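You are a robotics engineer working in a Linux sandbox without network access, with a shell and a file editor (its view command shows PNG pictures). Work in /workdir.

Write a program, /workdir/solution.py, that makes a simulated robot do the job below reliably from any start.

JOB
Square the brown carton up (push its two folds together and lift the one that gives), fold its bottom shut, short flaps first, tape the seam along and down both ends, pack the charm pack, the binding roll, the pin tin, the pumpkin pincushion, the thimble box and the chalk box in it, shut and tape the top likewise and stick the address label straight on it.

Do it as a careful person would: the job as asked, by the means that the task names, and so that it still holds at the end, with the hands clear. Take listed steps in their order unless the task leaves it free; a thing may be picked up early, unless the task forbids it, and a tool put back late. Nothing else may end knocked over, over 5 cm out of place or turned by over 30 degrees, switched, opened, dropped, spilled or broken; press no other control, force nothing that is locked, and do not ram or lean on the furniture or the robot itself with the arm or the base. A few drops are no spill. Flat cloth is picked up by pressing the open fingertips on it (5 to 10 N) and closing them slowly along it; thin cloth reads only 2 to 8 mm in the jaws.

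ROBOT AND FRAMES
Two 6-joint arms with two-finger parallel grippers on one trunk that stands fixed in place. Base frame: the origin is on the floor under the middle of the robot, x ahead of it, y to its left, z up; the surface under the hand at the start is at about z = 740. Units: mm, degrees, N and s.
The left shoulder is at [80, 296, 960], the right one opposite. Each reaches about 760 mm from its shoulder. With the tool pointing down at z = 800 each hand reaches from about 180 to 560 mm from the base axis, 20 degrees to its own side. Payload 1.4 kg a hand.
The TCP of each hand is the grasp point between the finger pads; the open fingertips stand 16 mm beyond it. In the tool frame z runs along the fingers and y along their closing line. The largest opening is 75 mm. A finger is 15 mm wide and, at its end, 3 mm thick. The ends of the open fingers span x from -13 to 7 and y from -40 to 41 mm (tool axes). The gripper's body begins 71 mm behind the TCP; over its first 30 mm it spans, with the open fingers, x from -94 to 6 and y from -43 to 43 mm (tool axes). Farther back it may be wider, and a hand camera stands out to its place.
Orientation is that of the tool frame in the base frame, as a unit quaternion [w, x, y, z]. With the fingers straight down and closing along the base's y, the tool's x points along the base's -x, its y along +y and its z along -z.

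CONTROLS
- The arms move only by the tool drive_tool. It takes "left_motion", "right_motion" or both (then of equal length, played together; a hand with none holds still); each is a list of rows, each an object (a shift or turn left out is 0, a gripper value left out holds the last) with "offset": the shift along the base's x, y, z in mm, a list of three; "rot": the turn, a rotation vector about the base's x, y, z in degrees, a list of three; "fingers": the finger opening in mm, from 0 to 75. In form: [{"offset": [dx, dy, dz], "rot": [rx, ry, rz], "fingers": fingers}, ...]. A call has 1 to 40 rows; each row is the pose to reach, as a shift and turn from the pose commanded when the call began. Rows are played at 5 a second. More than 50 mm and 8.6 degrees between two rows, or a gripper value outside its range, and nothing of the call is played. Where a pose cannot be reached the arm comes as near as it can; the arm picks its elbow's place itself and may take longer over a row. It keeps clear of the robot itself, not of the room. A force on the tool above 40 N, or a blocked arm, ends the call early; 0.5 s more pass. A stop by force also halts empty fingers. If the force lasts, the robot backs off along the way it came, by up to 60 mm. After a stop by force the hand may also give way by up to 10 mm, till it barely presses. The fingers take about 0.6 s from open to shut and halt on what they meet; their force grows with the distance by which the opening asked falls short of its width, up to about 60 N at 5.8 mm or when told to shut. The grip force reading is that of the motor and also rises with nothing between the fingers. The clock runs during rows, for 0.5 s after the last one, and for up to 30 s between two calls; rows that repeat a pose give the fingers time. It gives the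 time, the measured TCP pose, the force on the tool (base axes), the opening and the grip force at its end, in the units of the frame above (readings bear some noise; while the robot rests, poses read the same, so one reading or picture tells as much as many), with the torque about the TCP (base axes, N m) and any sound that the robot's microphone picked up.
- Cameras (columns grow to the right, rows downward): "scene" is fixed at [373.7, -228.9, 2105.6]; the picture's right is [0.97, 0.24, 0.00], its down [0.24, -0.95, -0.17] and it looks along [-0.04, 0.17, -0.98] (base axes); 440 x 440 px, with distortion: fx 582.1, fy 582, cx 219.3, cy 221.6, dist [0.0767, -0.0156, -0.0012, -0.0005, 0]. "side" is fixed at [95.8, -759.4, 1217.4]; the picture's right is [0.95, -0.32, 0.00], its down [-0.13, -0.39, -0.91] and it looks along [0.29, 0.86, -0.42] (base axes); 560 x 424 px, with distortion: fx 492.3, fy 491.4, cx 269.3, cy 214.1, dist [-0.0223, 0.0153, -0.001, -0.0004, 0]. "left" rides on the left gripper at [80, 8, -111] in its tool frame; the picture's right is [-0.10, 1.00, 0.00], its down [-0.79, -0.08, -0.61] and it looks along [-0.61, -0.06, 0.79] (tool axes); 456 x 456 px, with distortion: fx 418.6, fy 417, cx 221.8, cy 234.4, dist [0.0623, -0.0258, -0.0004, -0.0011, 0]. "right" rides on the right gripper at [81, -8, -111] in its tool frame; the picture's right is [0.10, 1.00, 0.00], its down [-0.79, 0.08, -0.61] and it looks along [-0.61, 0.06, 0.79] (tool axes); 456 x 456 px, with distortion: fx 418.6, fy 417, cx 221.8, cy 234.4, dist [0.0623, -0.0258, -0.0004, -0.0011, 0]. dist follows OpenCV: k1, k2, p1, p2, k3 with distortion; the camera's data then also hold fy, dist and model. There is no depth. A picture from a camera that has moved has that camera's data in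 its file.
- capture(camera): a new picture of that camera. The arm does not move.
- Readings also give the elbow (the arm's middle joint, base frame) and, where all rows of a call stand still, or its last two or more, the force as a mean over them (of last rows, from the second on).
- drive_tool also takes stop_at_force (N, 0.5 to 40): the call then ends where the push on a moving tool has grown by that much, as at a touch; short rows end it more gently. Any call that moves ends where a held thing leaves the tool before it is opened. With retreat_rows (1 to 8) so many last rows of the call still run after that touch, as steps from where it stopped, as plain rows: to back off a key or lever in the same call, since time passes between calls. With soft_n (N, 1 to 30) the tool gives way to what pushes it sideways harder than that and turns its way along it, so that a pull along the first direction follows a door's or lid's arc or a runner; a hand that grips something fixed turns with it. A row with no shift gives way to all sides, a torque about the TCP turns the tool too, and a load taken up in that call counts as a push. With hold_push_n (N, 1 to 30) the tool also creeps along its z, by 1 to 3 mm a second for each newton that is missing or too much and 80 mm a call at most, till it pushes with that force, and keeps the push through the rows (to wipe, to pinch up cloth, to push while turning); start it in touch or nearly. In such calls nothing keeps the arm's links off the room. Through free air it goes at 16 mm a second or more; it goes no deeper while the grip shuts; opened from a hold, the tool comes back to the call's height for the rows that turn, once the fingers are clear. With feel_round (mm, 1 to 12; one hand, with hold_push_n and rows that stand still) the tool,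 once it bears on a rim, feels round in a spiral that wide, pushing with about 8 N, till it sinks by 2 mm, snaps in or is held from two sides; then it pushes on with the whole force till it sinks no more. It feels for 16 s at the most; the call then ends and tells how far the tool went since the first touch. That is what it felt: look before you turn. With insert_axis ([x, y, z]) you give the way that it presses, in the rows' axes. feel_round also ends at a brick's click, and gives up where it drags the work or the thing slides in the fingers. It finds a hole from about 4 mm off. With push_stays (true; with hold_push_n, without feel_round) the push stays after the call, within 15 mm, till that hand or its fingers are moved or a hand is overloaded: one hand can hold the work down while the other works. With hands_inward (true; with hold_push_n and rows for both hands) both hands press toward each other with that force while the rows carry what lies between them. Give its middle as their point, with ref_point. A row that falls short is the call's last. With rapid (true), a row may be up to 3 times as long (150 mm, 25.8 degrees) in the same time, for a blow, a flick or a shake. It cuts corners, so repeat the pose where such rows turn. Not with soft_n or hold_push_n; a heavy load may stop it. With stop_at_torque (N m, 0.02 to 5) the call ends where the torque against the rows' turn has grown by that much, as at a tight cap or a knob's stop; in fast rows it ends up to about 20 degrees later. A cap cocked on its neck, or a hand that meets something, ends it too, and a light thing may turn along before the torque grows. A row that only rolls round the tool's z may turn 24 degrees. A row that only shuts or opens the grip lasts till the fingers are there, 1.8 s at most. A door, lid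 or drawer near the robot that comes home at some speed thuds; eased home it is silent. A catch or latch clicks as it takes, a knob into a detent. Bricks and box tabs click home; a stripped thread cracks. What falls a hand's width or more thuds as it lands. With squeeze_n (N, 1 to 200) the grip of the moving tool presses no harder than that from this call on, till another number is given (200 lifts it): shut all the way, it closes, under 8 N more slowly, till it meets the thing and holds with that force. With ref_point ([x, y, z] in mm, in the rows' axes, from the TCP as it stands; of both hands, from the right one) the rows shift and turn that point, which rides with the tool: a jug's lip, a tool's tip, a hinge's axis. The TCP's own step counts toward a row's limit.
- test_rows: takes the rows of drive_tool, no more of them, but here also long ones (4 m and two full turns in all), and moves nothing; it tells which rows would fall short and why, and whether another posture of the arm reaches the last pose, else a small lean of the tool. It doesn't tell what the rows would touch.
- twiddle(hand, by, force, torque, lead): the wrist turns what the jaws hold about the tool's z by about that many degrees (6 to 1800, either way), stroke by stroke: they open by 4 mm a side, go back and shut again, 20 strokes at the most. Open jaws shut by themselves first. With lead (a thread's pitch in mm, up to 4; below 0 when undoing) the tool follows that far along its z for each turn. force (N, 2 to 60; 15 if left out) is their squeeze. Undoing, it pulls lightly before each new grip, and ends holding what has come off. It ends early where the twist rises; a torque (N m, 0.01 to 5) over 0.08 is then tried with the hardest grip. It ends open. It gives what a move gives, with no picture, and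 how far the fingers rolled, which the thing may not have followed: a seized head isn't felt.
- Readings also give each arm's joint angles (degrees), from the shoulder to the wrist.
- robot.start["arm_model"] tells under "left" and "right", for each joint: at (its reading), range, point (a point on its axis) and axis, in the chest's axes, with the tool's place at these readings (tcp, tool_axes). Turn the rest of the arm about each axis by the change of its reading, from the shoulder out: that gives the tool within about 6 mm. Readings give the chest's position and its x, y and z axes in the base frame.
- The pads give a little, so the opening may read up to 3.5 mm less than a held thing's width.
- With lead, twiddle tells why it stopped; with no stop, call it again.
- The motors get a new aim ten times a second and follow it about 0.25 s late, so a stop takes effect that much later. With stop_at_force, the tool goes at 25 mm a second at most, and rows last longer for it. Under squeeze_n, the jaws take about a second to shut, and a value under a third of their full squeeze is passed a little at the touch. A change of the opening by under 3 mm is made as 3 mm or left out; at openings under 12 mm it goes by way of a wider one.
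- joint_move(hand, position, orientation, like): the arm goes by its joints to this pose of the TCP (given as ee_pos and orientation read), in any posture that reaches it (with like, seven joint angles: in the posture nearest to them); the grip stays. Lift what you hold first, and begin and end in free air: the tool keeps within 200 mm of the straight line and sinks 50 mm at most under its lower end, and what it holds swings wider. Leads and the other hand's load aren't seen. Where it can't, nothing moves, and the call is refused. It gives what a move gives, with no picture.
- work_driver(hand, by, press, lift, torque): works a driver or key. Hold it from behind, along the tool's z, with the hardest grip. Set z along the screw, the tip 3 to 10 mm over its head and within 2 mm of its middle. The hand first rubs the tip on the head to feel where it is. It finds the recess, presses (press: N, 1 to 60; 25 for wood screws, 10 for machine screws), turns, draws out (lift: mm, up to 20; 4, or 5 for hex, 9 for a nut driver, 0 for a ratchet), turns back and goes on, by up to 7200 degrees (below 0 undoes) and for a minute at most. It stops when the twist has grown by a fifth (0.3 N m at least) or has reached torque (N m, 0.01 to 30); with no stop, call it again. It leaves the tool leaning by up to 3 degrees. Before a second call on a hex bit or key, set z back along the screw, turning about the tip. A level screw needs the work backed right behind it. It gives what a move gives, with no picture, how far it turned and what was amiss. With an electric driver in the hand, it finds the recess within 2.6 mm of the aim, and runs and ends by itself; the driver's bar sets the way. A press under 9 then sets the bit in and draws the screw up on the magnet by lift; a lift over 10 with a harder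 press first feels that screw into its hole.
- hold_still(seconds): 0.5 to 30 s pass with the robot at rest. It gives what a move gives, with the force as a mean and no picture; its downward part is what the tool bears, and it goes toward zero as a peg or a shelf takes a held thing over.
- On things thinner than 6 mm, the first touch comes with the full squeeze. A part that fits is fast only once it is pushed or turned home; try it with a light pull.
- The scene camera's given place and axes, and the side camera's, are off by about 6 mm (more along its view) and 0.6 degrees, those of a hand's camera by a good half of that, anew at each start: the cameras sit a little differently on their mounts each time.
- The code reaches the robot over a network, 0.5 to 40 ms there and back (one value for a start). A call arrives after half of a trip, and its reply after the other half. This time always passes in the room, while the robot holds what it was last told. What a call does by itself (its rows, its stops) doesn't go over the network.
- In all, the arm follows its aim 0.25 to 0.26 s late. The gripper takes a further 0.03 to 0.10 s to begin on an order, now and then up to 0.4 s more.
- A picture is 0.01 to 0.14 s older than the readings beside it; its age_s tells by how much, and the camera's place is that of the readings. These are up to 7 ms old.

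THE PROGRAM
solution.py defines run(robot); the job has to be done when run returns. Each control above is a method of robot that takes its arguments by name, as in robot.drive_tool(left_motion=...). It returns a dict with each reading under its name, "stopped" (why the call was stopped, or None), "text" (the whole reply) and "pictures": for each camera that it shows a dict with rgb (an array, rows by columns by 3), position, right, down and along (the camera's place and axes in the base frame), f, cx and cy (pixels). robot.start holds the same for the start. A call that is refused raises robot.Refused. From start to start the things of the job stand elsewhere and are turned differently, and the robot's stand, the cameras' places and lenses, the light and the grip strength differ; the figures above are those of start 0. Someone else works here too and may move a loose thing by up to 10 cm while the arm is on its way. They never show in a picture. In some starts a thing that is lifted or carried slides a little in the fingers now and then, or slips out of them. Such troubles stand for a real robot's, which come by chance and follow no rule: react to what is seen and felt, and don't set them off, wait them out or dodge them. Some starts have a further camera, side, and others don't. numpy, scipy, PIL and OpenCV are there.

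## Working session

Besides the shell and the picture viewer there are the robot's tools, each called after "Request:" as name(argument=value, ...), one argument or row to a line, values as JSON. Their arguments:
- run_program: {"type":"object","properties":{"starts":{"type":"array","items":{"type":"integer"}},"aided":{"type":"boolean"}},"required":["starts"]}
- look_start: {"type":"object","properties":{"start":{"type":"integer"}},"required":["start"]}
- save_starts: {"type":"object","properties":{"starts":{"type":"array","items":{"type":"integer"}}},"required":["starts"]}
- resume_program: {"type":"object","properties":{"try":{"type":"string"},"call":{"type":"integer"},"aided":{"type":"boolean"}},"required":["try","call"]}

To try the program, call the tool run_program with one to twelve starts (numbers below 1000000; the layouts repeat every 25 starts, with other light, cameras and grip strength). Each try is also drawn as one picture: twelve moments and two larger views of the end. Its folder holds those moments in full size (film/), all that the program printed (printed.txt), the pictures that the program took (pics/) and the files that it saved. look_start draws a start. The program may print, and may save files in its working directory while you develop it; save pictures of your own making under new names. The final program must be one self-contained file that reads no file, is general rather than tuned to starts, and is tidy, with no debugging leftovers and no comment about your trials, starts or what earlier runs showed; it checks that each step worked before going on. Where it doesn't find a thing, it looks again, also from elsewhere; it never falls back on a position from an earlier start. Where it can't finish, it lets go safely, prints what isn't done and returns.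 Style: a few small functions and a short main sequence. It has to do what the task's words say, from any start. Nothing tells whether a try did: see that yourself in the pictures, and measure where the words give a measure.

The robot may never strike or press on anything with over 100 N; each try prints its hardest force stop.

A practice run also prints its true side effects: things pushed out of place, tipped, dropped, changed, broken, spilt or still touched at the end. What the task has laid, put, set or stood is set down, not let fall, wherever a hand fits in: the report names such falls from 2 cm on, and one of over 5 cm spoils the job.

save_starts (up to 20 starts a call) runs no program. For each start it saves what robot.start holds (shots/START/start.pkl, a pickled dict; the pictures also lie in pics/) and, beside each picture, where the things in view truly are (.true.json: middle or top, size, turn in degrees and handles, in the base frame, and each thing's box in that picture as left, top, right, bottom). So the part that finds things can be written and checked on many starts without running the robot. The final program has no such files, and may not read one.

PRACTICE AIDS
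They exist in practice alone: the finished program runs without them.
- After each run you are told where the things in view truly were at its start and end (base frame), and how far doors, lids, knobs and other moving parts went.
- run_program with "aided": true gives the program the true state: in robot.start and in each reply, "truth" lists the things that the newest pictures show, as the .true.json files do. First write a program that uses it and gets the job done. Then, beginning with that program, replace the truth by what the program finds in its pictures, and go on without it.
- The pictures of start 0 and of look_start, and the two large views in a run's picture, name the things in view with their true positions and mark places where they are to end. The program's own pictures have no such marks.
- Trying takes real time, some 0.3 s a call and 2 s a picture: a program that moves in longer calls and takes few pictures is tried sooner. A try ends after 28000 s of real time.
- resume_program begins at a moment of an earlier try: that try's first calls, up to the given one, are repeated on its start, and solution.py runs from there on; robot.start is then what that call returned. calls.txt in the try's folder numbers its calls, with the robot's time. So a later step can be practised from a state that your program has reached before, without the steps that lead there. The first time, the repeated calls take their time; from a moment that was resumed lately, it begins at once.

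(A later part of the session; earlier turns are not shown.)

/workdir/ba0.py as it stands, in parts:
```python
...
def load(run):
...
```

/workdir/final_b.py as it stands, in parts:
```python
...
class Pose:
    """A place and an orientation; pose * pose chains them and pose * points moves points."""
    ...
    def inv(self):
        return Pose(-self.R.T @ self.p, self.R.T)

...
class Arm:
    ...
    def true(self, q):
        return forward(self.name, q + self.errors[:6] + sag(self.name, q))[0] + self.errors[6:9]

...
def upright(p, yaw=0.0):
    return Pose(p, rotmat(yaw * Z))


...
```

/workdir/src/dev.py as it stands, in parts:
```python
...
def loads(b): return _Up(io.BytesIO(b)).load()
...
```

View /workdir/v/a.png

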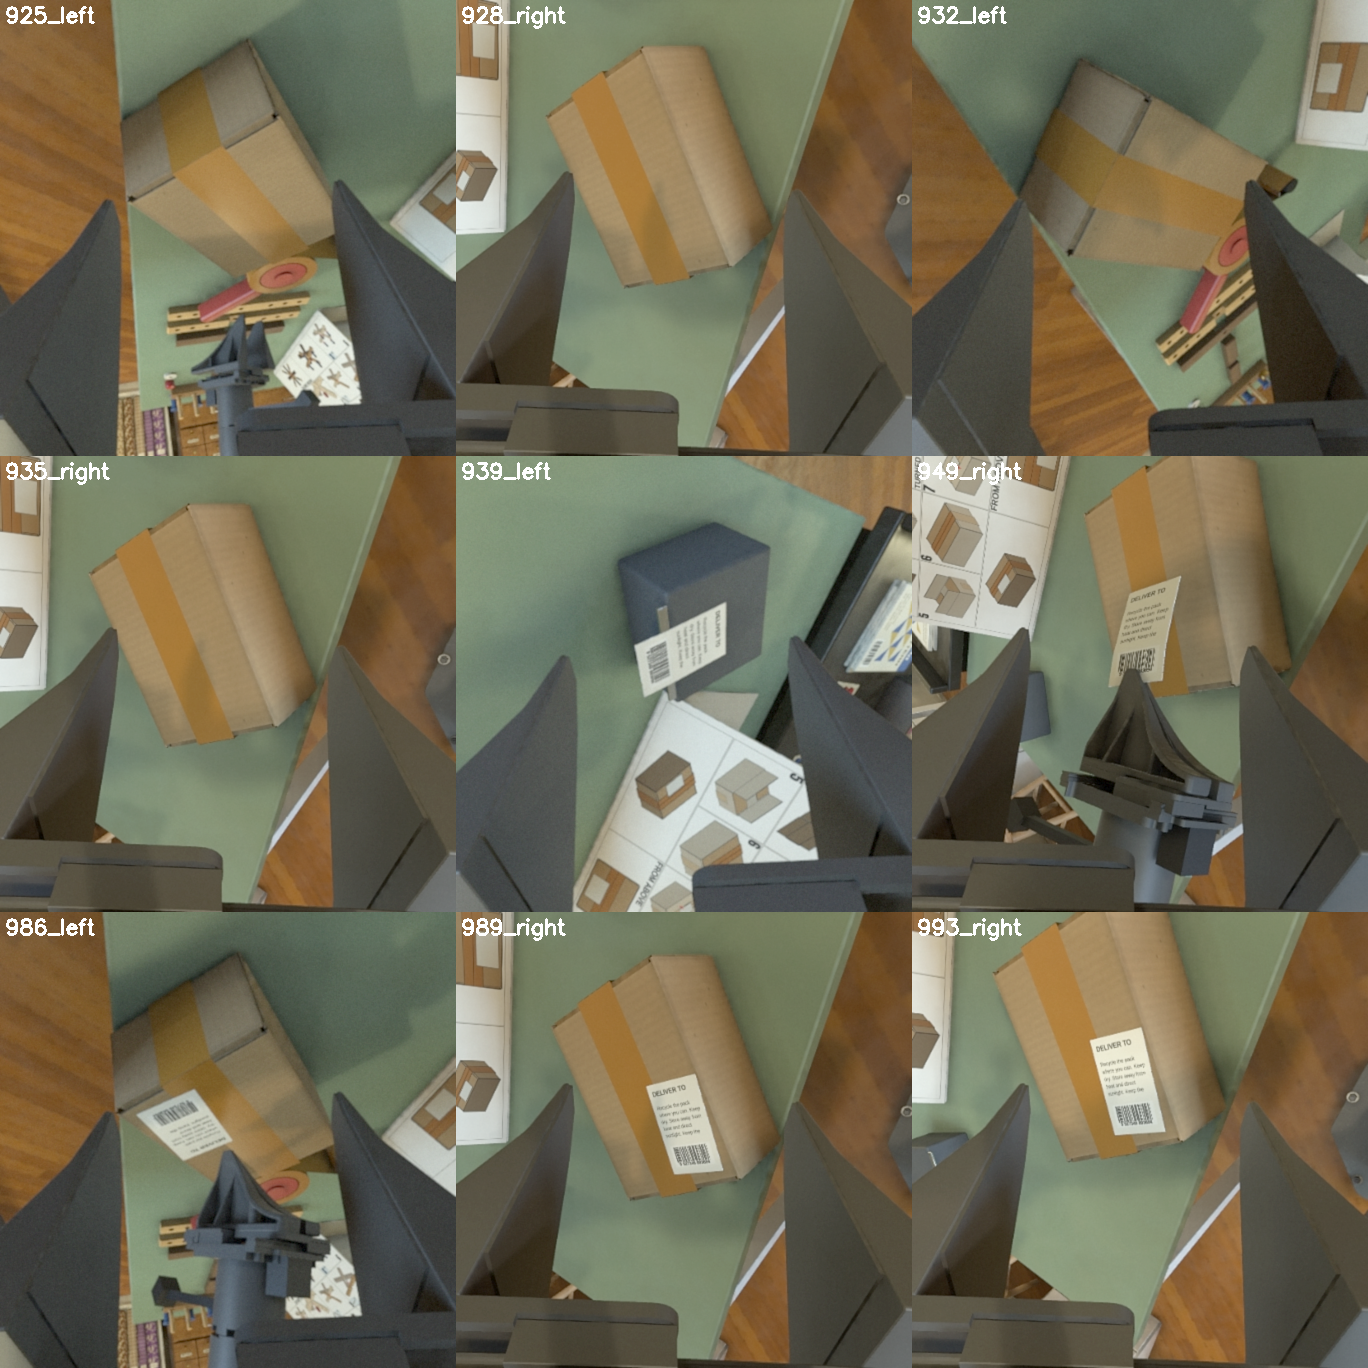

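```bash
cd /workdir; for f in runs/09[89]*/log.txt runs/10[3-8]*/log.txt; do grep -q "^pinch" $f && echo "$(echo $f | sed 's/runs.//;s/_start/_/;s/.log.txt//') $(grep -E '^pinch|^#[0-9]* label' $f | sed 's/^#[0-9]* //;s/ [A-Z]*=.*//' | sed -E 's/label\[[^]]*\]//' | tr '\n' '|' | tr -s ' ' | cut -c1-170)"; done | sort -k3,3n; sed -n '/^def fit/,/^def spot/p;/^def look/,/^def /p' src/sight.py
```

```text
098_158 pinch -10 26 13.3|label [4.8 -3.7 2.2 3.9] 0.73 y-141 t33|label [3.5 -4.5 -3.8 0. ] 0.78 y-143 t0|
103_180 pinch -10 26 13.3|label [-1.2 0.5 0.6 3.7] 0.57 y-145 t33|label [1. -1.8 -2.3 0. ] 0.81 y-145 t0|
103_183 pinch -10 26 13.3|label [0.8 1.1 1.7 3.9] 0.61 y-144 t34|label [2.4 -5.2 -2.8 0. ] 0.80 y-145 t0|
104_190 pinch -10 34 11.7|label [7.8 2.5 0.4 0.9] 0.60 y-144 t40|label [1. -4.2 -2.6 0. ] 0.77 y-145 t0|
105_205 pinch -10 26 13.3|label [-4.4 1.5 0.8 2.1] 0.71 y-143 t33|label [5. -1.5 -2.5 0. ] 0.83 y-143 t0|
108_208 pinch -10 26 13.3|label [4.9 -0.3 1.9 3.6] 0.60 y-145 t33|label [2.6 -4.8 -3.9 0. ] 0.84 y-147 t0|
098_149 pinch 0 26 15.0|label [-1.4 3.6 1.6 6.4] 0.69 y-141 t34|label [0.1 -1.4 -1.3 0. ] 0.80 y-143 t0|
098_154 pinch 0 26 15.0|label [-0.1 -3.6 0.1 1.4] 0.73 y-145 t33|label [1.1 -3.9 -0.2 0. ] 0.83 y-145 t0|
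098_157 pinch 0 26 15.0|label [-4.6 -0.4 -0.6 3.4] 0.69 y-148 t34|label [1.4 0.1 0.3 0. ] 0.81 y-148 t0|
098_159 pinch 0 26 15.0|label [-57.7 -5.8 8.2 -3.3] 0.23 y-144 t33|label [-60. -7.6 9.1 -2.6] 0.22 |label [-3.9 -0.6 2.1 4.1] 0.47 y-144 t33|label [4.3 -3.4 -3.1 0. ] 0.83 y-146 
098_161 pinch 0 26 15.0|label [-0.3 -3.3 0.4 3.7] 0.67 y-144 t33|label [1.7 -5.3 -1.5 0. ] 0.80 y-145 t0|
098_162 pinch 0 26 15.0|label [0.7 5. 0.1 2.9] 0.75 y-142 t34|label [1.9 -1.3 0.3 0. ] 0.80 y-142 t0|
098_163 pinch 0 26 15.0|label [3.7 0.1 -0.2 1.3] 0.55 y-147 t34|label [2.2 -1.2 0.8 0. ] 0.74 y-147 t0|
098_164 pinch 0 26 15.0|label [1.4 1.7 0.6 2.8] 0.80 y-141 t33|label [-1.5 -1.8 -0.4 0. ] 0.81 y-142 t0|
098_165 pinch 0 42 11.0|label [4.8 0.2 -0.5 0.2] 0.50 y-144 t47|label [3.2 1.2 -0.4 0. ] 0.72 y-144 t0|
098_166 pinch 0 26 15.0|label [-2.2 2.7 -0.6 2.2] 0.69 y-141 t33|label [5.9 0.8 -0.6 0. ] 0.72 y-141 t0|
098_167 pinch 0 26 15.0|label [0. -0.2 0.8 5.3] 0.78 y-142 t34|label [-0.1 -2.9 -0.4 0. ] 0.79 y-143 t0|
099_169 pinch 0 26 15.0|label [-11.6 -2.1 0.7 5.9] 0.39 y-140 t33|label [-3.5 -2.5 0.4 6.2] 0.52 y-140 t33|label [-0.1 -1.3 -1.3 0. ] 0.84 y-141 t0|
099_170 pinch 0 26 15.0|label [1.6 -0.9 0.9 2.1] 0.61 y-144 t33|label [1.6 -3.5 -0.5 0. ] 0.82 y-144 t0|
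099_171 pinch 0 26 15.0|label [1.6 -2.3 0. 5.4] 0.74 y-143 t34|label [0.1 -3.1 -1.6 0. ] 0.87 y-144 t0|
099_172 pinch 0 26 15.0|label [3.5 3.2 2.1 5.3] 0.77 y-151 t33|label [-0.6 -3.9 -2.2 0. ] 0.79 y-154 t0|
099_173 pinch 0 26 15.0|label [3.2 4.2 -0.8 4.5] 0.52 y-147 t34|label [-0.1 -3.2 0.9 0. ] 0.78 y-146 t0|
099_174 pinch 0 26 15.0|label [2.1 0.5 1.8 5. ] 0.68 y-142 t34|label [1.6 -0.7 -1.2 0. ] 0.86 y-144 t0|
099_175 pinch 0 26 15.0|label [0.4 -0.5 2.2 6.3] 0.67 y-145 t33|label [-2.2 -2.3 -2.4 0. ] 0.80 y-148 t0|
099_176 pinch 0 26 15.0|label [5. -4. 1. 2.5] 0.58 y-140 t34|label [3.7 -3.4 -0.2 0. ] 0.71 y-141 t0|
099_177 pinch 0 26 15.0|label [6.4 1.5 1.8 7.6] 0.73 y-142 t33|label [-3.9 -3.5 -1.6 0. ] 0.84 y-144 t0|
099_178 pinch 0 26 15.0|label [3. 3.6 0.8 2.8] 0.73 y-150 t33|label [3. -2.7 0.4 0. ] 0.82 y-150 t0|
099_179 pinch 0 26 15.0|label [0. 0.4 0.1 2.7] 0.66 y-144 t34|label [1.6 -2.4 -0.8 0. ] 0.82 y-145 t0|
103_168 pinch 0 26 15.0|label [-4.4 -2.6 -0.2 4.5] 0.77 y-141 t34|label [2. -2.5 -1.8 0. ] 0.84 y-142 t0|
103_181 pinch 0 26 15.0|label [0.7 0.5 -1.3 -0.1] 0.63 y-144 t33|label [1.2 -0.2 1.5 0. ] 0.76 y-142 t0|
103_184 pinch 0 26 15.0|label [1.7 1.3 0.8 4.2] 0.72 y-141 t33|label [-0.2 -1.2 -1.2 0. ] 0.76 y-142 t0|
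103_185 pinch 0 26 15.0|label [-0.6 4. -0.4 1.6] 0.58 y-142 t34|label [0.6 -2. -0.2 0. ] 0.79 y-142 t0|
103_186 pinch 0 26 15.0|label [-4.7 -4.1 -0.2 1.9] 0.63 y-149 t33|label [4.4 -1.7 -0.1 0. ] 0.76 y-149 t0|
103_187 pinch 0 26 15.0|label [-0.1 0.3 -0.1 1.8] 0.73 y-144 t33|label [1.4 0.1 -0.8 0. ] 0.84 y-145 t0|
103_188 pinch 0 26 15.0|label [-5.5 -0.1 -2.5 -2.5] 0.42 y-145 t34|label [12.5 -1.3 3.1 0. ] 0.73 y-142 t0|
104_182 pinch 0 26 15.0|label [-4.4 2.3 -0.6 3.1] 0.66 y-138 t33|label [1.2 0.1 0.6 0. ] 0.72 y-138 t0|
104_191 pinch 0 26 15.0|label [-1.9 5.9 -1.4 -2.7] 0.59 y-153 t33|label [2.7 1.8 0.6 0. ] 0.78 y-151 t0|
104_192 pinch 0 26 15.0|label [-12.2 2.5 -0.7 2.2] 0.40 y-142 t34|label [10.5 -0.1 0.3 0. ] 0.79 y-141 t0|
104_193 pinch 0 26 15.0|label [-1.8 0.9 0.9 4.1] 0.67 y-142 t33|label [1.5 -4.3 -1. 0. ] 0.80 y-144 t0|
104_194 pinch 0 26 15.0|label [-11.1 -4.1 -1.8 3.1] 0.42 y-145 t33|label [9.7 -1. 1.5 0. ] 0.69 y-143 t0|
104_198 pinch 0 26 15.0|label [-3.5 -0.1 -1.5 -0.7] 0.69 y-144 t33|label [4.7 -0.4 1.4 0. ] 0.84 y-143 t0|
104_199 pinch 0 26 15.0|label [-0.2 4.3 -0. 3. ] 0.63 y-142 t34|label [1.7 -0.7 -0.6 0. ] 0.81 y-142 t0|
105_189 pinch 0 26 15.0|label [-0.5 0.5 0.3 3.2] 0.82 y-143 t34|label [-0.5 -2.2 -2.4 0. ] 0.81 y-144 t0|
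105_196 pinch 0 26 15.0|label [0.1 -1. 0.5 3.3] 0.71 y-151 t34|label [1.4 -3.6 -0.5 0. ] 0.78 y-151 t0|
105_197 pinch 0 26 15.0|label [5.8 0.2 -1.3 1.2] 0.70 y-143 t34|label [1.8 0.5 -0.3 0. ] 0.83 y-142 t0|
105_200 pinch 0 26 15.0|label [4.9 -0.9 1.7 4.9] 0.55 y-140 t33|label [-3. -4.6 -2. 0. ] 0.83 y-142 t0|
105_203 pinch 0 26 15.0|label [3.2 2.7 1.3 4.2] 0.77 y-140 t33|label [-0.9 -3.7 -2. 0. ] 0.82 y-142 t0|
105_207 pinch 0 26 15.0|label [-3. 2.9 -1. 2.6] 0.60 y-141 t33|label [1.8 -1.4 0.8 0. ] 0.81 y-140 t0|
105_222 pinch 0 26 15.0|label [5.8 0. -0.2 4.1] 0.76 y-151 t34|label [-0.3 -2.4 0.1 0. ] 0.80 y-152 t0|
108_201 pinch 0 26 15.0|label [5.5 -5.9 -0.7 1.3] 0.52 y-142 t34|label [2.2 -1.4 0.9 0. ] 0.68 y-142 t0|
108_204 pinch 0 26 15.0|label [-0.7 0.5 -0.4 3.9] 0.61 y-144 t33|label [1.6 -1.9 -0.4 0. ] 0.76 y-144 t0|
108_206 pinch 0 26 15.0|label [3.5 3. -2.3 -2.9] 0.65 y-143 t34|label [3.5 0.4 1.9 0. ] 0.80 y-141 t0|
108_210 pinch 0 26 15.0|label [0.9 1.2 0.2 -0.1] 0.65 y-145 t33|label [3. -0.9 -1.1 0. ] 0.80 y-145 t0|
108_211 pinch 0 26 15.0|label [4. -1.9 0.6 4.9] 0.71 y-142 t33|label [-1.3 -3.9 -3.2 0. ] 0.72 y-144 t0|
108_212 pinch 0 26 15.0|label [-2.8 0.9 0.7 2.2] 0.77 y-143 t34|label [1.8 -2.6 -0.3 0. ] 0.79 y-143 t0|
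108_213 pinch 0 26 15.0|label [-0.6 -0.7 0.2 1.6] 0.57 y-139 t34|label [4.2 -1.6 -0.2 0. ] 0.77 y-139 t0|
108_214 pinch 0 26 15.0|label [0.7 -2.2 -0.5 1.8] 0.64 y-140 t33|label [0.8 -2.6 -0.6 0. ] 0.83 y-140 t0|
108_215 pinch 0 34 13.7|label [-42.2 1.4 7.5 7.1] 0.28 y-147 t40|label [-57.3 -10.8 26.1 -3.7] 0.19 |label [7. 5.4 -0.9 6. ] 0.54 |label [-4.3 -1.9 -0.3 0. ] 0.77 y-147 t0|
108_216 pinch 0 26 14.9|label [-1.7 4.4 -1.5 1.5] 0.67 y-143 t33|label [3.3 1.9 -0.2 0. ] 0.66 y-143 t0|
def look(g, point, hands=SIDE, turn=0, distance=380):
    """Pictures of a point from above and from the hands, each from its own side or from so many degrees further round."""
    views = []
    for hand in [hand for hand in hands if norm(point - shoulder(hand)) < 820]:
        arm, surroundings = g.arms[hand], (g.blocks(), (), partner(g, hand))
        lens, sight = vec(80, 0, -111), vec(-sin(30), 0, cos(30))
        wanted = rotmat((heading(point - shoulder(hand)) + turn - 12 * SIDE[hand]) * Z) @ vec(cos(48), 0, -sin(48))

        def rate(pose):
            nearer = distance - norm(pose * lens - point)
            yield 25 - 16 * norm(pose.R @ sight - wanted) - nearer / 15 - norm(joints(hand, pose)[0] - arm.motors) / 40
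            yield room(arm, pose, 75, *surroundings)

        options = [Pose(point - R @ (far * sight + lens), R)
                   for far in range(distance, 280, -50) for R in attitudes(hand, point, range(20, 96, 15))]
        travel(g, hand, best(options, rate)[0], None if len(arm.held) else 75)
        views.append(View(g, hand))
        arm.idle = True
    views.insert(0, View(g, "scene"))
    notice_moves(g, views)
    return views


def like(sample, tolerances):
def fit(views, tone, shape, start, spread, hidden=(), grain=1.0):
    """The numbers near start with which a shape's outline best covers a tone, and its contrast there, up to 1."""
    start, spread = np.array(start, float), np.array(spread, float)
    panes = [Pane(view, tone, shape(start), hidden, 25 + 3 * spread[0], grain) for view in views]
    panes = sorted(panes, key=lambda pane: -pane.sides(shape(start))[1, 1] / max(pane.zoom, 1))[:4]
    rng, middle, scatter = np.random.default_rng(0), np.zeros(len(start)), np.eye(len(start))
    for _ in range(10 + 3 * np.count_nonzero(spread)):
        steps = rng.multivariate_normal(0 * middle, scatter, 24)
        scores = [sum(pane.score(solids) for pane in panes) - 5 * x @ x for x in middle + steps for solids in [shape(start + x * spread)]]
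        steps = steps[np.argsort(scores)[-6:]]
        middle, scatter = middle + steps.mean(0), 0.6 * scatter + 0.4 * steps.T @ steps / 6
    numbers = start + middle * spread
    sums, counts = sum(pane.sides(shape(numbers)) for pane in panes).T
    return numbers, sums / (counts + 50) @ (0.5, -0.5)


# ---------------------------------------------------------------- calibration

SURVEY = {
    "left": ((-25, 0, 135, 70, 40, 5), (10, 30, 85, 80, 35, 25), (30, -25, 150, 10, 75, 95), (20, 10, 80, 65, 80, 80),
             (40, -20, 105, 75, 100, 25), (25, 5, 130, -15, 90, -100), (45, -10, 150, -10, 125, -95), (25, 30, 60, 80, 95, -90)),
    "right": ((0, 30, 95, 75, 40, 40), (-25, -5, 135, 35, 35, 65), (10, -15, 125, 30, 100, 95), (50, -25, 110, 75, 95, 60),
              (30, 20, 115, 15, 145, -80), (20, 0, 145, -20, 130, -95), (30, -20, 130, 30, 85, -80), (-20, 25, 60, 70, 75, -100))}


def features(view):
    """Rays to the distinct spots of a picture, and their descriptors."""
    grey = cv2.cvtColor(view.rgb, cv2.COLOR_RGB2GRAY)
    sift = cv2.SIFT_create(contrastThreshold=0.012 * grey.mean() / 100)
    spots, codes = sift.detectAndCompute(grey, view.free.astype(np.uint8))
    if len(spots) < 3:
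        return np.tile(Z, (3, 1)), np.zeros((3, 128))
    return view.rays(np.array([s.pt for s in spots]) - 0.25), np.sqrt(codes / codes.sum(1, keepdims=True))


def matches(views):
    """For each spot seen in two pictures, the numbers of both and its ray in each."""
    found = []
    for (i, (rays, codes)), (j, (others, theirs)) in itertools.combinations(enumerate(map(features, views)), 2):
        apart = cdist(codes, theirs)
        nearest, (first, second) = apart.argmin(1), np.sort(apart, 1)[:, :2].T
        good = np.flatnonzero((first < np.minimum(0.75 * second, 0.5)) & (apart.argmin(0)[nearest] == np.arange(len(codes))))
        found += [((i, j), (rays[k], others[nearest[k]])) for k in good if len(good) >= 4]
    if len(found) < 50:
        raise Failed("the cameras show too little to calibrate the arms")
    return [np.array(column) for column in zip(*found)]


def calibrate(g, views, pairs, touches=()):
    """Finds the errors of arms and cameras that make matching rays meet and put the touches on the table."""
    numbers, rays = pairs
    spread = np.array(([0.7] * 3 + [3] * 3 + [15] * 3 + [3] * 3 + [0.3] * 3) * 2 + [6] * 3 + [0.5] * 3)

    def misses(errors):
        g.left.errors, g.right.errors, g.errors = np.split(errors, [15, 30])
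        for view in views:
            view.place(g)
        p, R = (np.array(a)[numbers] for a in zip(*((v.pose.p, v.pose.R) for v in views)))
        d = np.einsum("nkij,nkj->nki", R, rays)
        normals = np.cross(p[:, 1:] - p[:, :1], d)
        heights = [lowest(arm.true(q), 0) - TABLE for arm, q in touches]
        return np.append(420 * (normals[:, 0] * d[:, 1]).sum(1) / np.linalg.norm(normals, axis=(1, 2)), heights)

    errors = np.concatenate([g.left.errors, g.right.errors, g.errors])
    for scale in (2, 1, 1) if touches else (40, 40, 20, 20, 10, 10, 5, 5, 3, 2, 2, 1, 1):
        miss = misses(errors)
        slopes = np.column_stack([(misses(errors + step) - miss) / 0.01 for step in 0.01 * np.eye(36)])
        weights = np.where(np.arange(len(miss)) < len(rays), (scale + miss ** 2 / scale) ** -2, 1)
        weighted = slopes.T * weights
        errors = errors - np.linalg.solve(weighted @ slopes + np.diag(spread ** -2), weighted @ miss + errors / spread ** 2)
    agreeing = (np.abs(misses(errors)) < 1).sum()
    for view in views:
        view.mask(g)
    for arm in g.arms.values():
        arm.goal = arm.true(joints(arm.name, arm.aim)[0])
    return agreeing


def table_green(views):
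    """The tints of the table in one camera's pictures: the greenest that are common there."""
    tints = np.vstack([view.tints()[view.free] for view in views])
    tints = tints[tints[:, 2] > 3.5]
    counts, reds, blues = np.histogram2d(tints[:, 0], tints[:, 1], 60, ((-0.5, 0.1), (-0.9, 0.3)))
    counts = cv2.GaussianBlur(counts, (0, 0), 1.5)
    peaks = np.argwhere((counts == cv2.dilate(counts, disc(2))) & (counts > 0.2 * counts.max()))
    peak = min((vec(reds[i], blues[j]) for i, j in peaks), key=sum)
    return np.median(tints[(np.abs(tints[:, :2] - peak) < (0.05, 0.1)).all(1)], 0)


def survey(g):
    """Pictures from above and from many postures of both arms."""
    g.play({hand: [(arm.pose + 40 * Z, 0 * Z), (PARK[hand], 0 * Z)] for hand, arm in g.arms.items()}, dict(left=75, right=75))
    views = [View(g, "scene")]
    for postures in zip(*SURVEY.values()):
        g.play({hand: [(forward(hand, q)[0], 0 * Z)] for hand, q in zip(SURVEY, postures)})
        views += [View(g, hand) for hand in SIDE]
    for name in ("scene", *SIDE):
        g.greens[name] = table_green([view for view in views if view.name == name])
    return views
```

```bash
cd /workdir; ls runs/108_start201 runs/108_start201/film | tr '\n' ' '; grep -rhoi '"[a-z_ ]*goal[^"]*"' shots/0 start0 runs/108_start201 --include=*.json 2>/dev/null | sort | uniq -c; python3 - <<'E'
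import json,glob,cv2,numpy as np
f=glob.glob('/workdir/shots/0/**/*scene*.true.json',recursive=True)[0]
for t in json.load(open(f)) if isinstance(json.load(open(f)),list) else list(json.load(open(f)).values())[0]:
    if 'label' in t['name'] or 'feeder' in t['name'] or 'chalk' in t['name']: print(t)
im=cv2.imread('/workdir/runs/111_start233/pics/932_left.png')[0:170,340:456]
J=sorted(glob.glob('/workdir/runs/111_start244/film/*'))
print(J[-3:])
a=cv2.imread(J[-1]); print(a.shape)
cv2.imwrite('/workdir/v/a.png',np.hstack([cv2.resize(im,(int(116*800/170),800),interpolation=cv2.INTER_CUBIC),cv2.resize(cv2.imread('/workdir/runs/111_start244/film.png')[600:800,760:960],(800,800),interpolation=cv2.INTER_CUBIC)]))
E
```

```text
runs/108_start201: calls.txt film film.png log.txt pics printed.txt solution.py states.bin views.bin  runs/108_start201/film: 00_0s.png 01_120s.png 02_350s.png 03_574s.png 04_809s.png 05_1159s.png 06_1275s.png 07_1465s.png 08_1657s.png 09_1829s.png 10_1944s.png 11_1969s.png Traceback (most recent call last):
  File "<stdin>", line 3, in <module>
TypeError: 'float' object is not iterable
```

View /workdir/v/a.png

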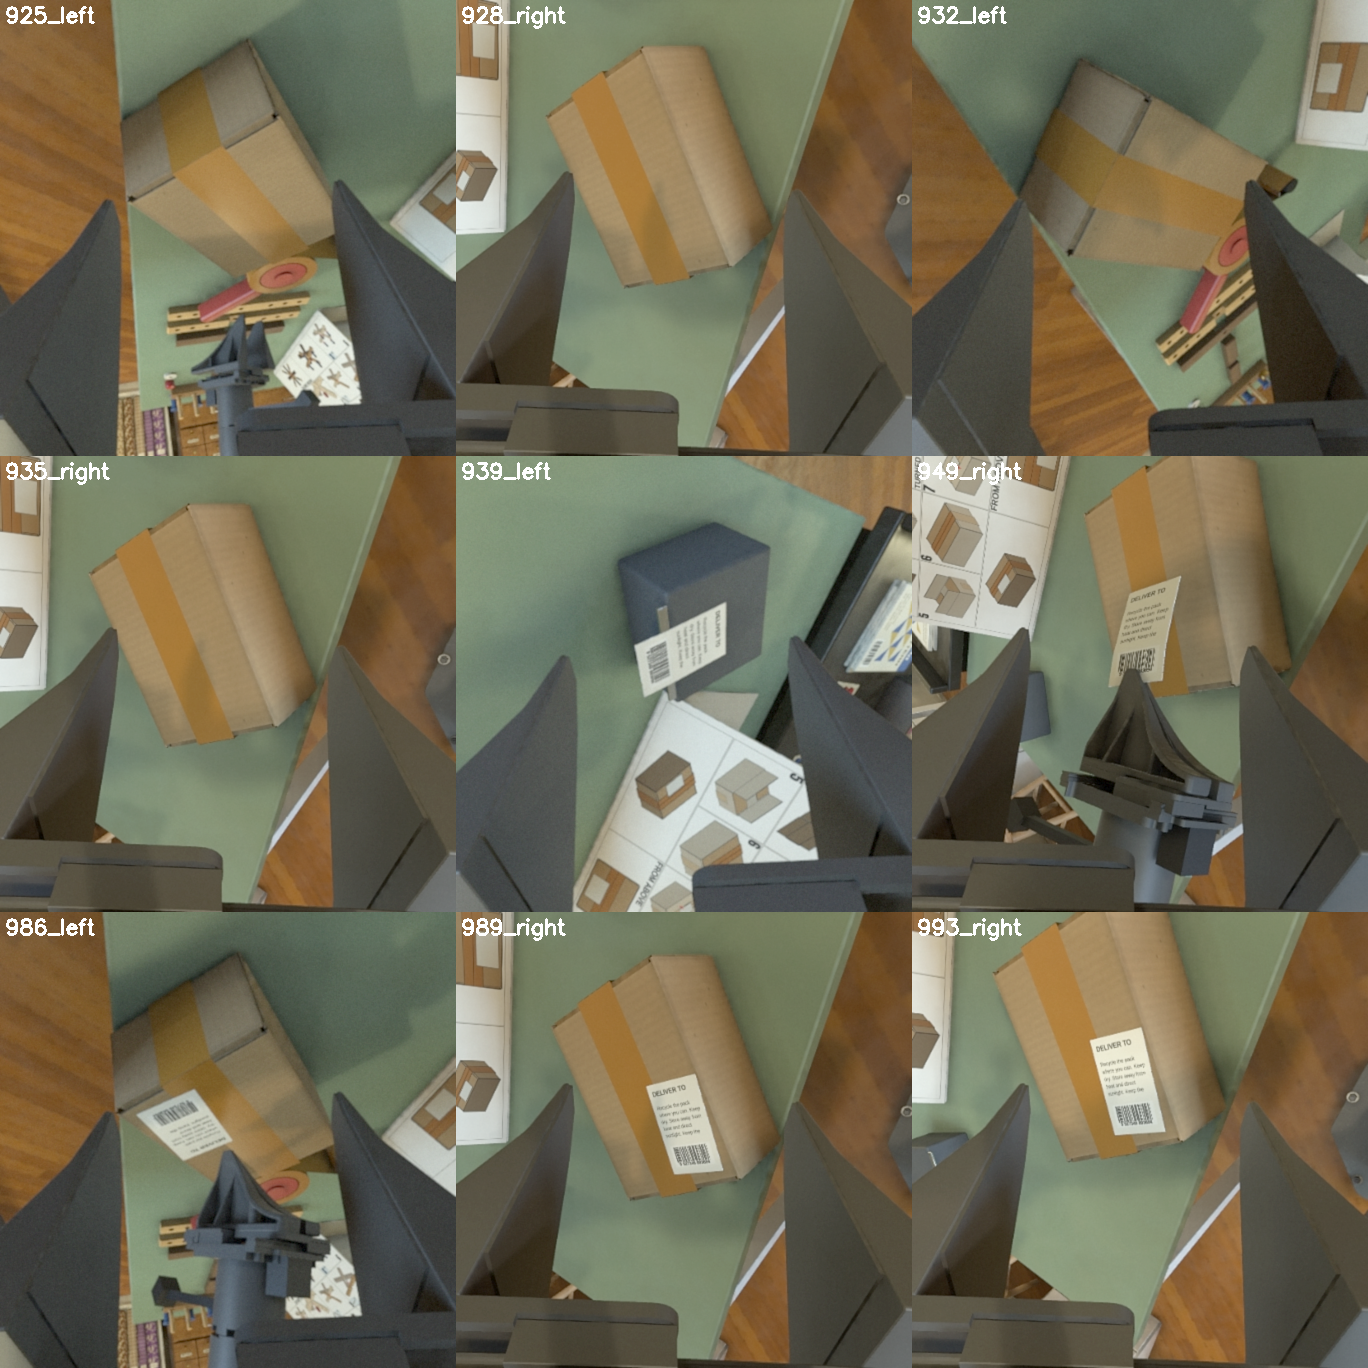

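```bash
cd /workdir; python3 - <<'E'
import json,glob,cv2,numpy as np
f=glob.glob('/workdir/shots/0/**/*scene*.true.json',recursive=True)[0]
d=json.load(open(f)); print(list(d))
for v in d.values():
    if isinstance(v,list):
        for t in v:
            if isinstance(t,dict) and any(k in str(t.get('name')) for k in ('label','feeder','chalk','goal')): print(t)
im=cv2.imread('/workdir/runs/111_start233/pics/932_left.png')[0:170,340:456]
cv2.imwrite('/workdir/v/b.png',np.hstack([cv2.resize(im,(int(116*600/170),600),interpolation=cv2.INTER_CUBIC),cv2.resize(cv2.imread('/workdir/runs/111_start244/film.png')[600:800,760:960],(600,600),interpolation=cv2.INTER_CUBIC)]))
E
```

```text
['time_s', 'things']
{'name': 'chalk box', 'centre': [433.0, 312.0, 750.0], 'size': [66.0, 42.0, 20.0], 'yaw': -172.0, 'tilt': 0, 'foot_top_z': [740.0, 760.0], 'box': [284, 97, 307, 118]}
{'name': 'address label', 'centre': [531.0, 205.0, 815.0], 'size': [56.0, 90.0, 0.0], 'yaw': -90.0, 'tilt': 0, 'foot_top_z': [814.0, 816.0], 'box': [305, 134, 349, 166]}
```

View /workdir/v/b.png

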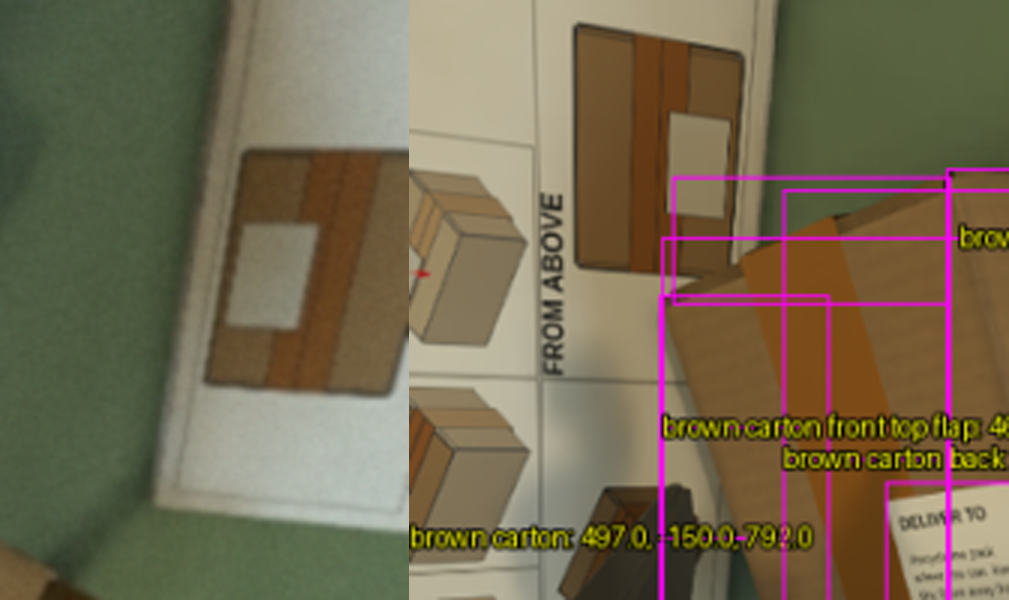

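```bash
cd /workdir; cat > /tmp/k.py <<'E'
exec(open('/workdir/off.py').read())
import glob
for r in sorted(glob.glob('runs/10[3-8]_*/')+glob.glob('runs/09[89]_*/')):
    out=[]; last=None
    try: f=open(r+'views.bin','rb')
    except: continue
    log=open(r+'log.txt').read()
    m=re.search(r'STEP (\d+) pack chalk',log)
    if not m: continue
    rows=[]
    try:
        while 1:
            v=loads(pickle.load(f)); T=v.truth
            if v.n>int(m[1]) and all(k in T for k in('chalk box','thimble box','brown carton inside top')):
                c=T['brown carton inside top']; F=upright(c['centre'],c['yaw']+90).inv(); a,b=(F*np.array(T[k]['centre'],float) for k in('thimble box','chalk box'))
                if abs(b[0])<72 and abs(b[1])<102: rows.append((v.n,*np.round(a[:2]),*np.round(b),T['chalk box']['tilt']))
    except EOFError: pass
    if rows: print(r[5:8],r[-4:-1],[x.split(' ',2)[2] for x in re.findall(r'stow (?:thimb|chalk).*',log)][-2:],np.int32(rows[0]),np.int32(rows[-1]) if abs(rows[0][5]-rows[-1][5])>3 else '',flush=True)
E
timeout 500 python3 /tmp/k.py | tr -s ' ' | cut -c1-150
```

```text
(no output)
```

```bash
cd /workdir; grep -E "STEP|stow" runs/108_start204/log.txt | sed -n '14,34p' | cut -c1-90; python3 - <<'E'
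exec(open('/workdir/off.py').read())
f=open('runs/108_start204/views.bin','rb'); n=0
try:
    while 1:
        v=loads(pickle.load(f))
        if 600<v.n<680: print(v.n,v.name,[k for k in v.truth if 'flap' not in k and 'wall' not in k][:9])
except EOFError: pass
E
```

```text
stow charm 18 0 0 -2 0 0.8
#437 stowed [-1. 0. -3.] 
STEP 440 pack binding roll
stow bindi 10 -9 0 0 15 2.9
#473 stowed [-1. 1. -1.] 
STEP 476 pack pin tin
stow pin t 0 0 0 3 0 6.6
#493 stowed [-0. -1. -2.] 
STEP 496 pack pumpkin pincushion
stow pumpk 6 -6 0 3 0 4.4
#529 stowed [-2. 1. -3.] 
STEP 532 pack thimble box
stow thimb 10 -9 0 -2 0 3.1
#566 stowed [-2. -1. -4.] 
STEP 569 pack chalk box
stow chalk 0 -3 0 3 15 6.0
#607 stowed [1. 1. -1.] 
STEP 610 fold_short_flap 1
STEP 642 fold_short_flap 3
STEP 677 fold_long_flap 0
STEP 705 fold_long_flap 2
603 left ['brown carton', 'charm pack', 'brown carton inside', 'binding roll', 'pin tin', 'thimble box', 'chalk box', 'address label', 'red tape gun']
604 scene ['brown carton', 'charm pack', 'brown carton inside', 'binding roll', 'pin tin', 'thimble box', 'chalk box', 'address label', 'red tape gun']
638 left ['brown carton', 'pin tin', 'thimble box', 'chalk box', 'address label', 'red tape gun']
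641 right ['brown carton', 'pin tin', 'thimble box', 'chalk box', 'address label', 'red tape gun']
642 scene ['brown carton', 'pin tin', 'chalk box', 'address label', 'red tape gun', 'label feeder']
672 left ['brown carton', 'pin tin', 'chalk box', 'address label', 'red tape gun', 'carton leaflet']
676 right ['brown carton', 'pin tin', 'chalk box', 'address label', 'red tape gun']
677 scene ['brown carton', 'pin tin', 'chalk box', 'address label', 'red tape gun']
```

```bash
cd /workdir; cat > /tmp/k.py <<'E'
exec(open('/workdir/off.py').read())
import glob
for r in sorted(glob.glob('runs/10[3-8]_*/')+glob.glob('runs/09[89]_*/')):
    log=open(r+'log.txt').read(); f=open(r+'views.bin','rb')
    m=re.search(r'STEP (\d+) pack chalk',log)
    if not m: continue
    rows=[]; th=None; first=None
    try:
        while 1:
            v=loads(pickle.load(f)); T=v.truth
            if v.n>int(m[1]) and 'brown carton' in T:
                c=T['brown carton']; F=(upright(c['centre'],c['yaw']+90)*Pose((-72,0,-52))).inv()
                if 'thimble box' in T:
                    th=F*np.array(T['thimble box']['centre'],float); first=th if first is None else first
                if 'chalk box' in T:
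                    b=F*np.array(T['chalk box']['centre'],float)
                    if abs(b[0])<72 and abs(b[1])<102: rows.append((v.n,*np.round(b),T['chalk box']['tilt']))
    except EOFError: pass
    if rows and first is not None:
        k=[x for x in rows if x[3]<45]
        print(r[-4:-1],*[x.split(' ',2)[2].rsplit(' ',1)[0]+'|' for x in re.findall(r'stow (?:thimb|chalk).*',log)][-2:],np.int32(np.round(first[:2])),np.int32(rows[0][1:3]),np.int32(rows[-1][1:3]),'FELL %s first look %d'%(np.int32(k[0]),rows[0][0]) if k else '',flush=True)
E
timeout 550 python3 /tmp/k.py | tr -s ' ' | sed 's/\[ /[/g' | cut -c1-150
```

```text
149 10 -9 0 -2 0| 0 0 0 3 0| [14 -68] [16 -62] [16 -67] 
154 10 -9 0 -2 0| 0 -3 0 6 0| [14 -70] [14 -57] [15 -64] 
157 8 -9 10 0 0| 0 -3 0 3 0| [16 -68] [15 -57] [15 -62] 
158 10 -9 0 -2 0| 0 -9 0 3 0| [17 -68] [16 -56] [16 -64] 
159 10 -9 0 -2 0| 0 -9 0 3 0| [14 -67] [15 -63] [15 -67] 
161 10 -9 0 -2 0| 0 -9 0 3 0| [13 -63] [14 -56] [14 -57] 
162 10 -9 0 -2 0| 0 0 0 3 0| [14 -66] [15 -57] [15 -62] 
163 8 -9 10 0 0| 0 -3 0 3 15| [12 -66] [10 -58] [11 -61] 
164 10 -9 0 -2 0| 0 -6 0 3 0| [14 -67] [15 -59] [16 -64] 
165 10 -9 0 -2 0| 0 -6 0 6 0| [14 -67] [14 -53] [15 -60] 
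166 10 -9 0 -2 0| 0 -6 0 3 0| [16 -65] [16 -59] [17 -62] 
167 10 -9 0 -2 0| 0 -6 0 6 0| [11 -64] [14 -55] [14 -57] 
169 8 -9 0 -2 0| 0 -6 0 3 0| [15 -75] [12 -49] [7 -42] FELL [750 12 -49 38 48] first look 750
170 10 -9 0 -2 0| 0 -9 0 3 0| [12 -62] [13 -55] [13 -56] 
171 10 -9 0 -2 0| 0 -6 0 6 0| [16 -65] [16 -54] [17 -59] 
172 10 -9 0 -2 0| 0 0 0 6 0| [12 -68] [13 -58] [13 -66] 
173 10 -9 0 -2 0| 0 -6 0 6 0| [14 -66] [13 -51] [13 -53] 
174 10 -9 0 -2 0| 0 -3 0 6 0| [14 -69] [15 -55] [15 -65] 
175 8 -9 10 0 0| 0 0 0 3 15| [13 -62] [11 -57] [12 -58] 
176 0 -6 0 6 0| 0 -6 0 6 0| [13 -64] [13 -53] [13 -55] 
177 10 -9 0 -2 0| 0 0 0 6 0| [16 -70] [14 -59] [14 -65] 
178 10 -9 0 -2 0| 0 -3 0 3 15| [14 -71] [11 -59] [11 -66] 
179 10 -9 0 -2 0| 0 -3 0 6 0| [15 -69] [15 -56] [15 -63] 
168 8 -9 0 -2 0| 0 -3 0 3 15| [14 -71] [15 -66] [14 -67] 
180 10 -9 0 -2 0| 0 -9 0 3 0| [16 -68] [14 -53] [15 -61] 
181 0 -3 0 3 15| 0 0 0 6 0| [15 -69] [13 -57] [13 -64] 
183 8 -9 0 -2 0| 0 -9 0 3 0| [15 -67] [15 -60] [14 -66] 
184 10 -9 0 -2 0| 0 0 0 3 15| [18 -71] [14 -62] [16 -68] 
185 10 -9 0 -2 0| 0 0 0 6 0| [11 -67] [13 -55] [13 -64] 
186 10 -9 0 -2 0| 0 -3 0 6 0| [15 -67] [14 -52] [13 -54] 
187 10 -9 0 -2 0| 0 -3 0 3 0| [15 -70] [15 -51] [13 -62] 
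188 0 0 0 6 0| 0 -6 0 6 0| [14 -70] [17 11] [17 8] FELL [738 17 11 27 153] first look 738
190 0 -6 0 3 0| 0 -6 0 6 0| [18 -68] [15 -53] [18 -63] 
182 8 -9 10 0 0| 0 -3 0 3 15| [13 -69] [12 -63] [12 -66] 
190 10 -9 0 -2 0| 0 -9 0 3 0| [16 -68] [17 -56] [15 -66] 
191 8 -9 0 -2 0| 0 -3 0 3 0| [14 -67] [15 -60] [14 -67] 
192 10 -9 0 -2 0| 0 -6 0 3 0| [16 -66] [16 -50] [17 -54] 
193 10 -9 0 -2 0| 0 -9 0 3 0| [15 -68] [15 -61] [18 -67] 
194 0 -9 0 3 0| 0 -6 0 6 0| [13 -70] [14 -56] [14 -66] 
198 10 -9 0 -2 0| 0 0 0 6 0| [13 -69] [13 -52] [19 -34] FELL [714 17 -35 34 45] first look 688
199 10 -9 0 -2 0| 0 -3 0 6 0| [12 -69] [13 -56] [13 -67] 
189 0 -3 0 3 15| 0 -3 0 3 0| [16 -72] [17 -60] [16 -67] 
196 10 -9 0 -2 0| 0 -3 0 3 15| [15 -68] [14 -61] [12 -66] 
197 10 -9 0 -2 0| 0 -3 0 3 15| [13 -65] [11 -59] [12 -62] 
200 8 -9 0 -2 15| 0 0 0 3 15| [13 -68] [12 -53] [11 -60] 
201 8 -9 10 0 0| 0 -6 0 6 0| [13 -62] [14 -53] [14 -54] 
203 10 -9 0 -2 0| 0 -9 0 3 0| [16 -72] [15 -54] [15 -58] 
205 10 -9 0 -2 0| 0 -6 0 6 0| [16 -68] [13 -53] [12 -58] 
207 10 -9 0 -2 0| 0 0 0 3 15| [16 -70] [14 -57] [14 -65] 
222 10 -9 0 -2 0| 0 0 0 6 0| [17 -69] [14 -53] [14 -61] 
201 8 -9 10 0 0| 0 0 0 6 0| [13 -63] [14 -57] [20 -62] 
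204 10 -9 0 -2 0| 0 -3 0 3 15| [15 -67] [13 -59] [13 -65] 
206 10 -9 0 -2 0| 0 0 0 6 0| [12 -62] [13 -52] [13 -57] 
208 10 -9 0 -2 0| 0 -6 0 6 0| [14 -68] [15 -56] [14 -63] 
210 10 -9 0 -2 0| 0 -9 0 3 0| [15 -69] [14 -57] [15 -66] 
211 10 -9 0 -2 0| 0 -6 0 6 0| [14 -67] [13 -18] [12 -19] FELL [723 13 -18 37 90] first look 723
212 10 -9 0 -2 0| 0 -9 0 3 0| [15 -74] [14 -58] [16 -33] FELL [643 15 -34 31 35] first look 613
213 8 -9 10 0 0| 0 0 0 3 15| [13 -67] [12 -66] [12 -68] 
214 10 -9 0 -2 0| 0 -9 0 3 0| [19 -67] [19 -57] [19 -61] 
215 10 -9 0 -2 0| 0 -3 0 6 0| [18 -66] [18 -55] [17 -57] 
216 0 -3 0 3 15| 0 -9 0 3 0| [13 -68] [14 -59] [13 -65] 
```

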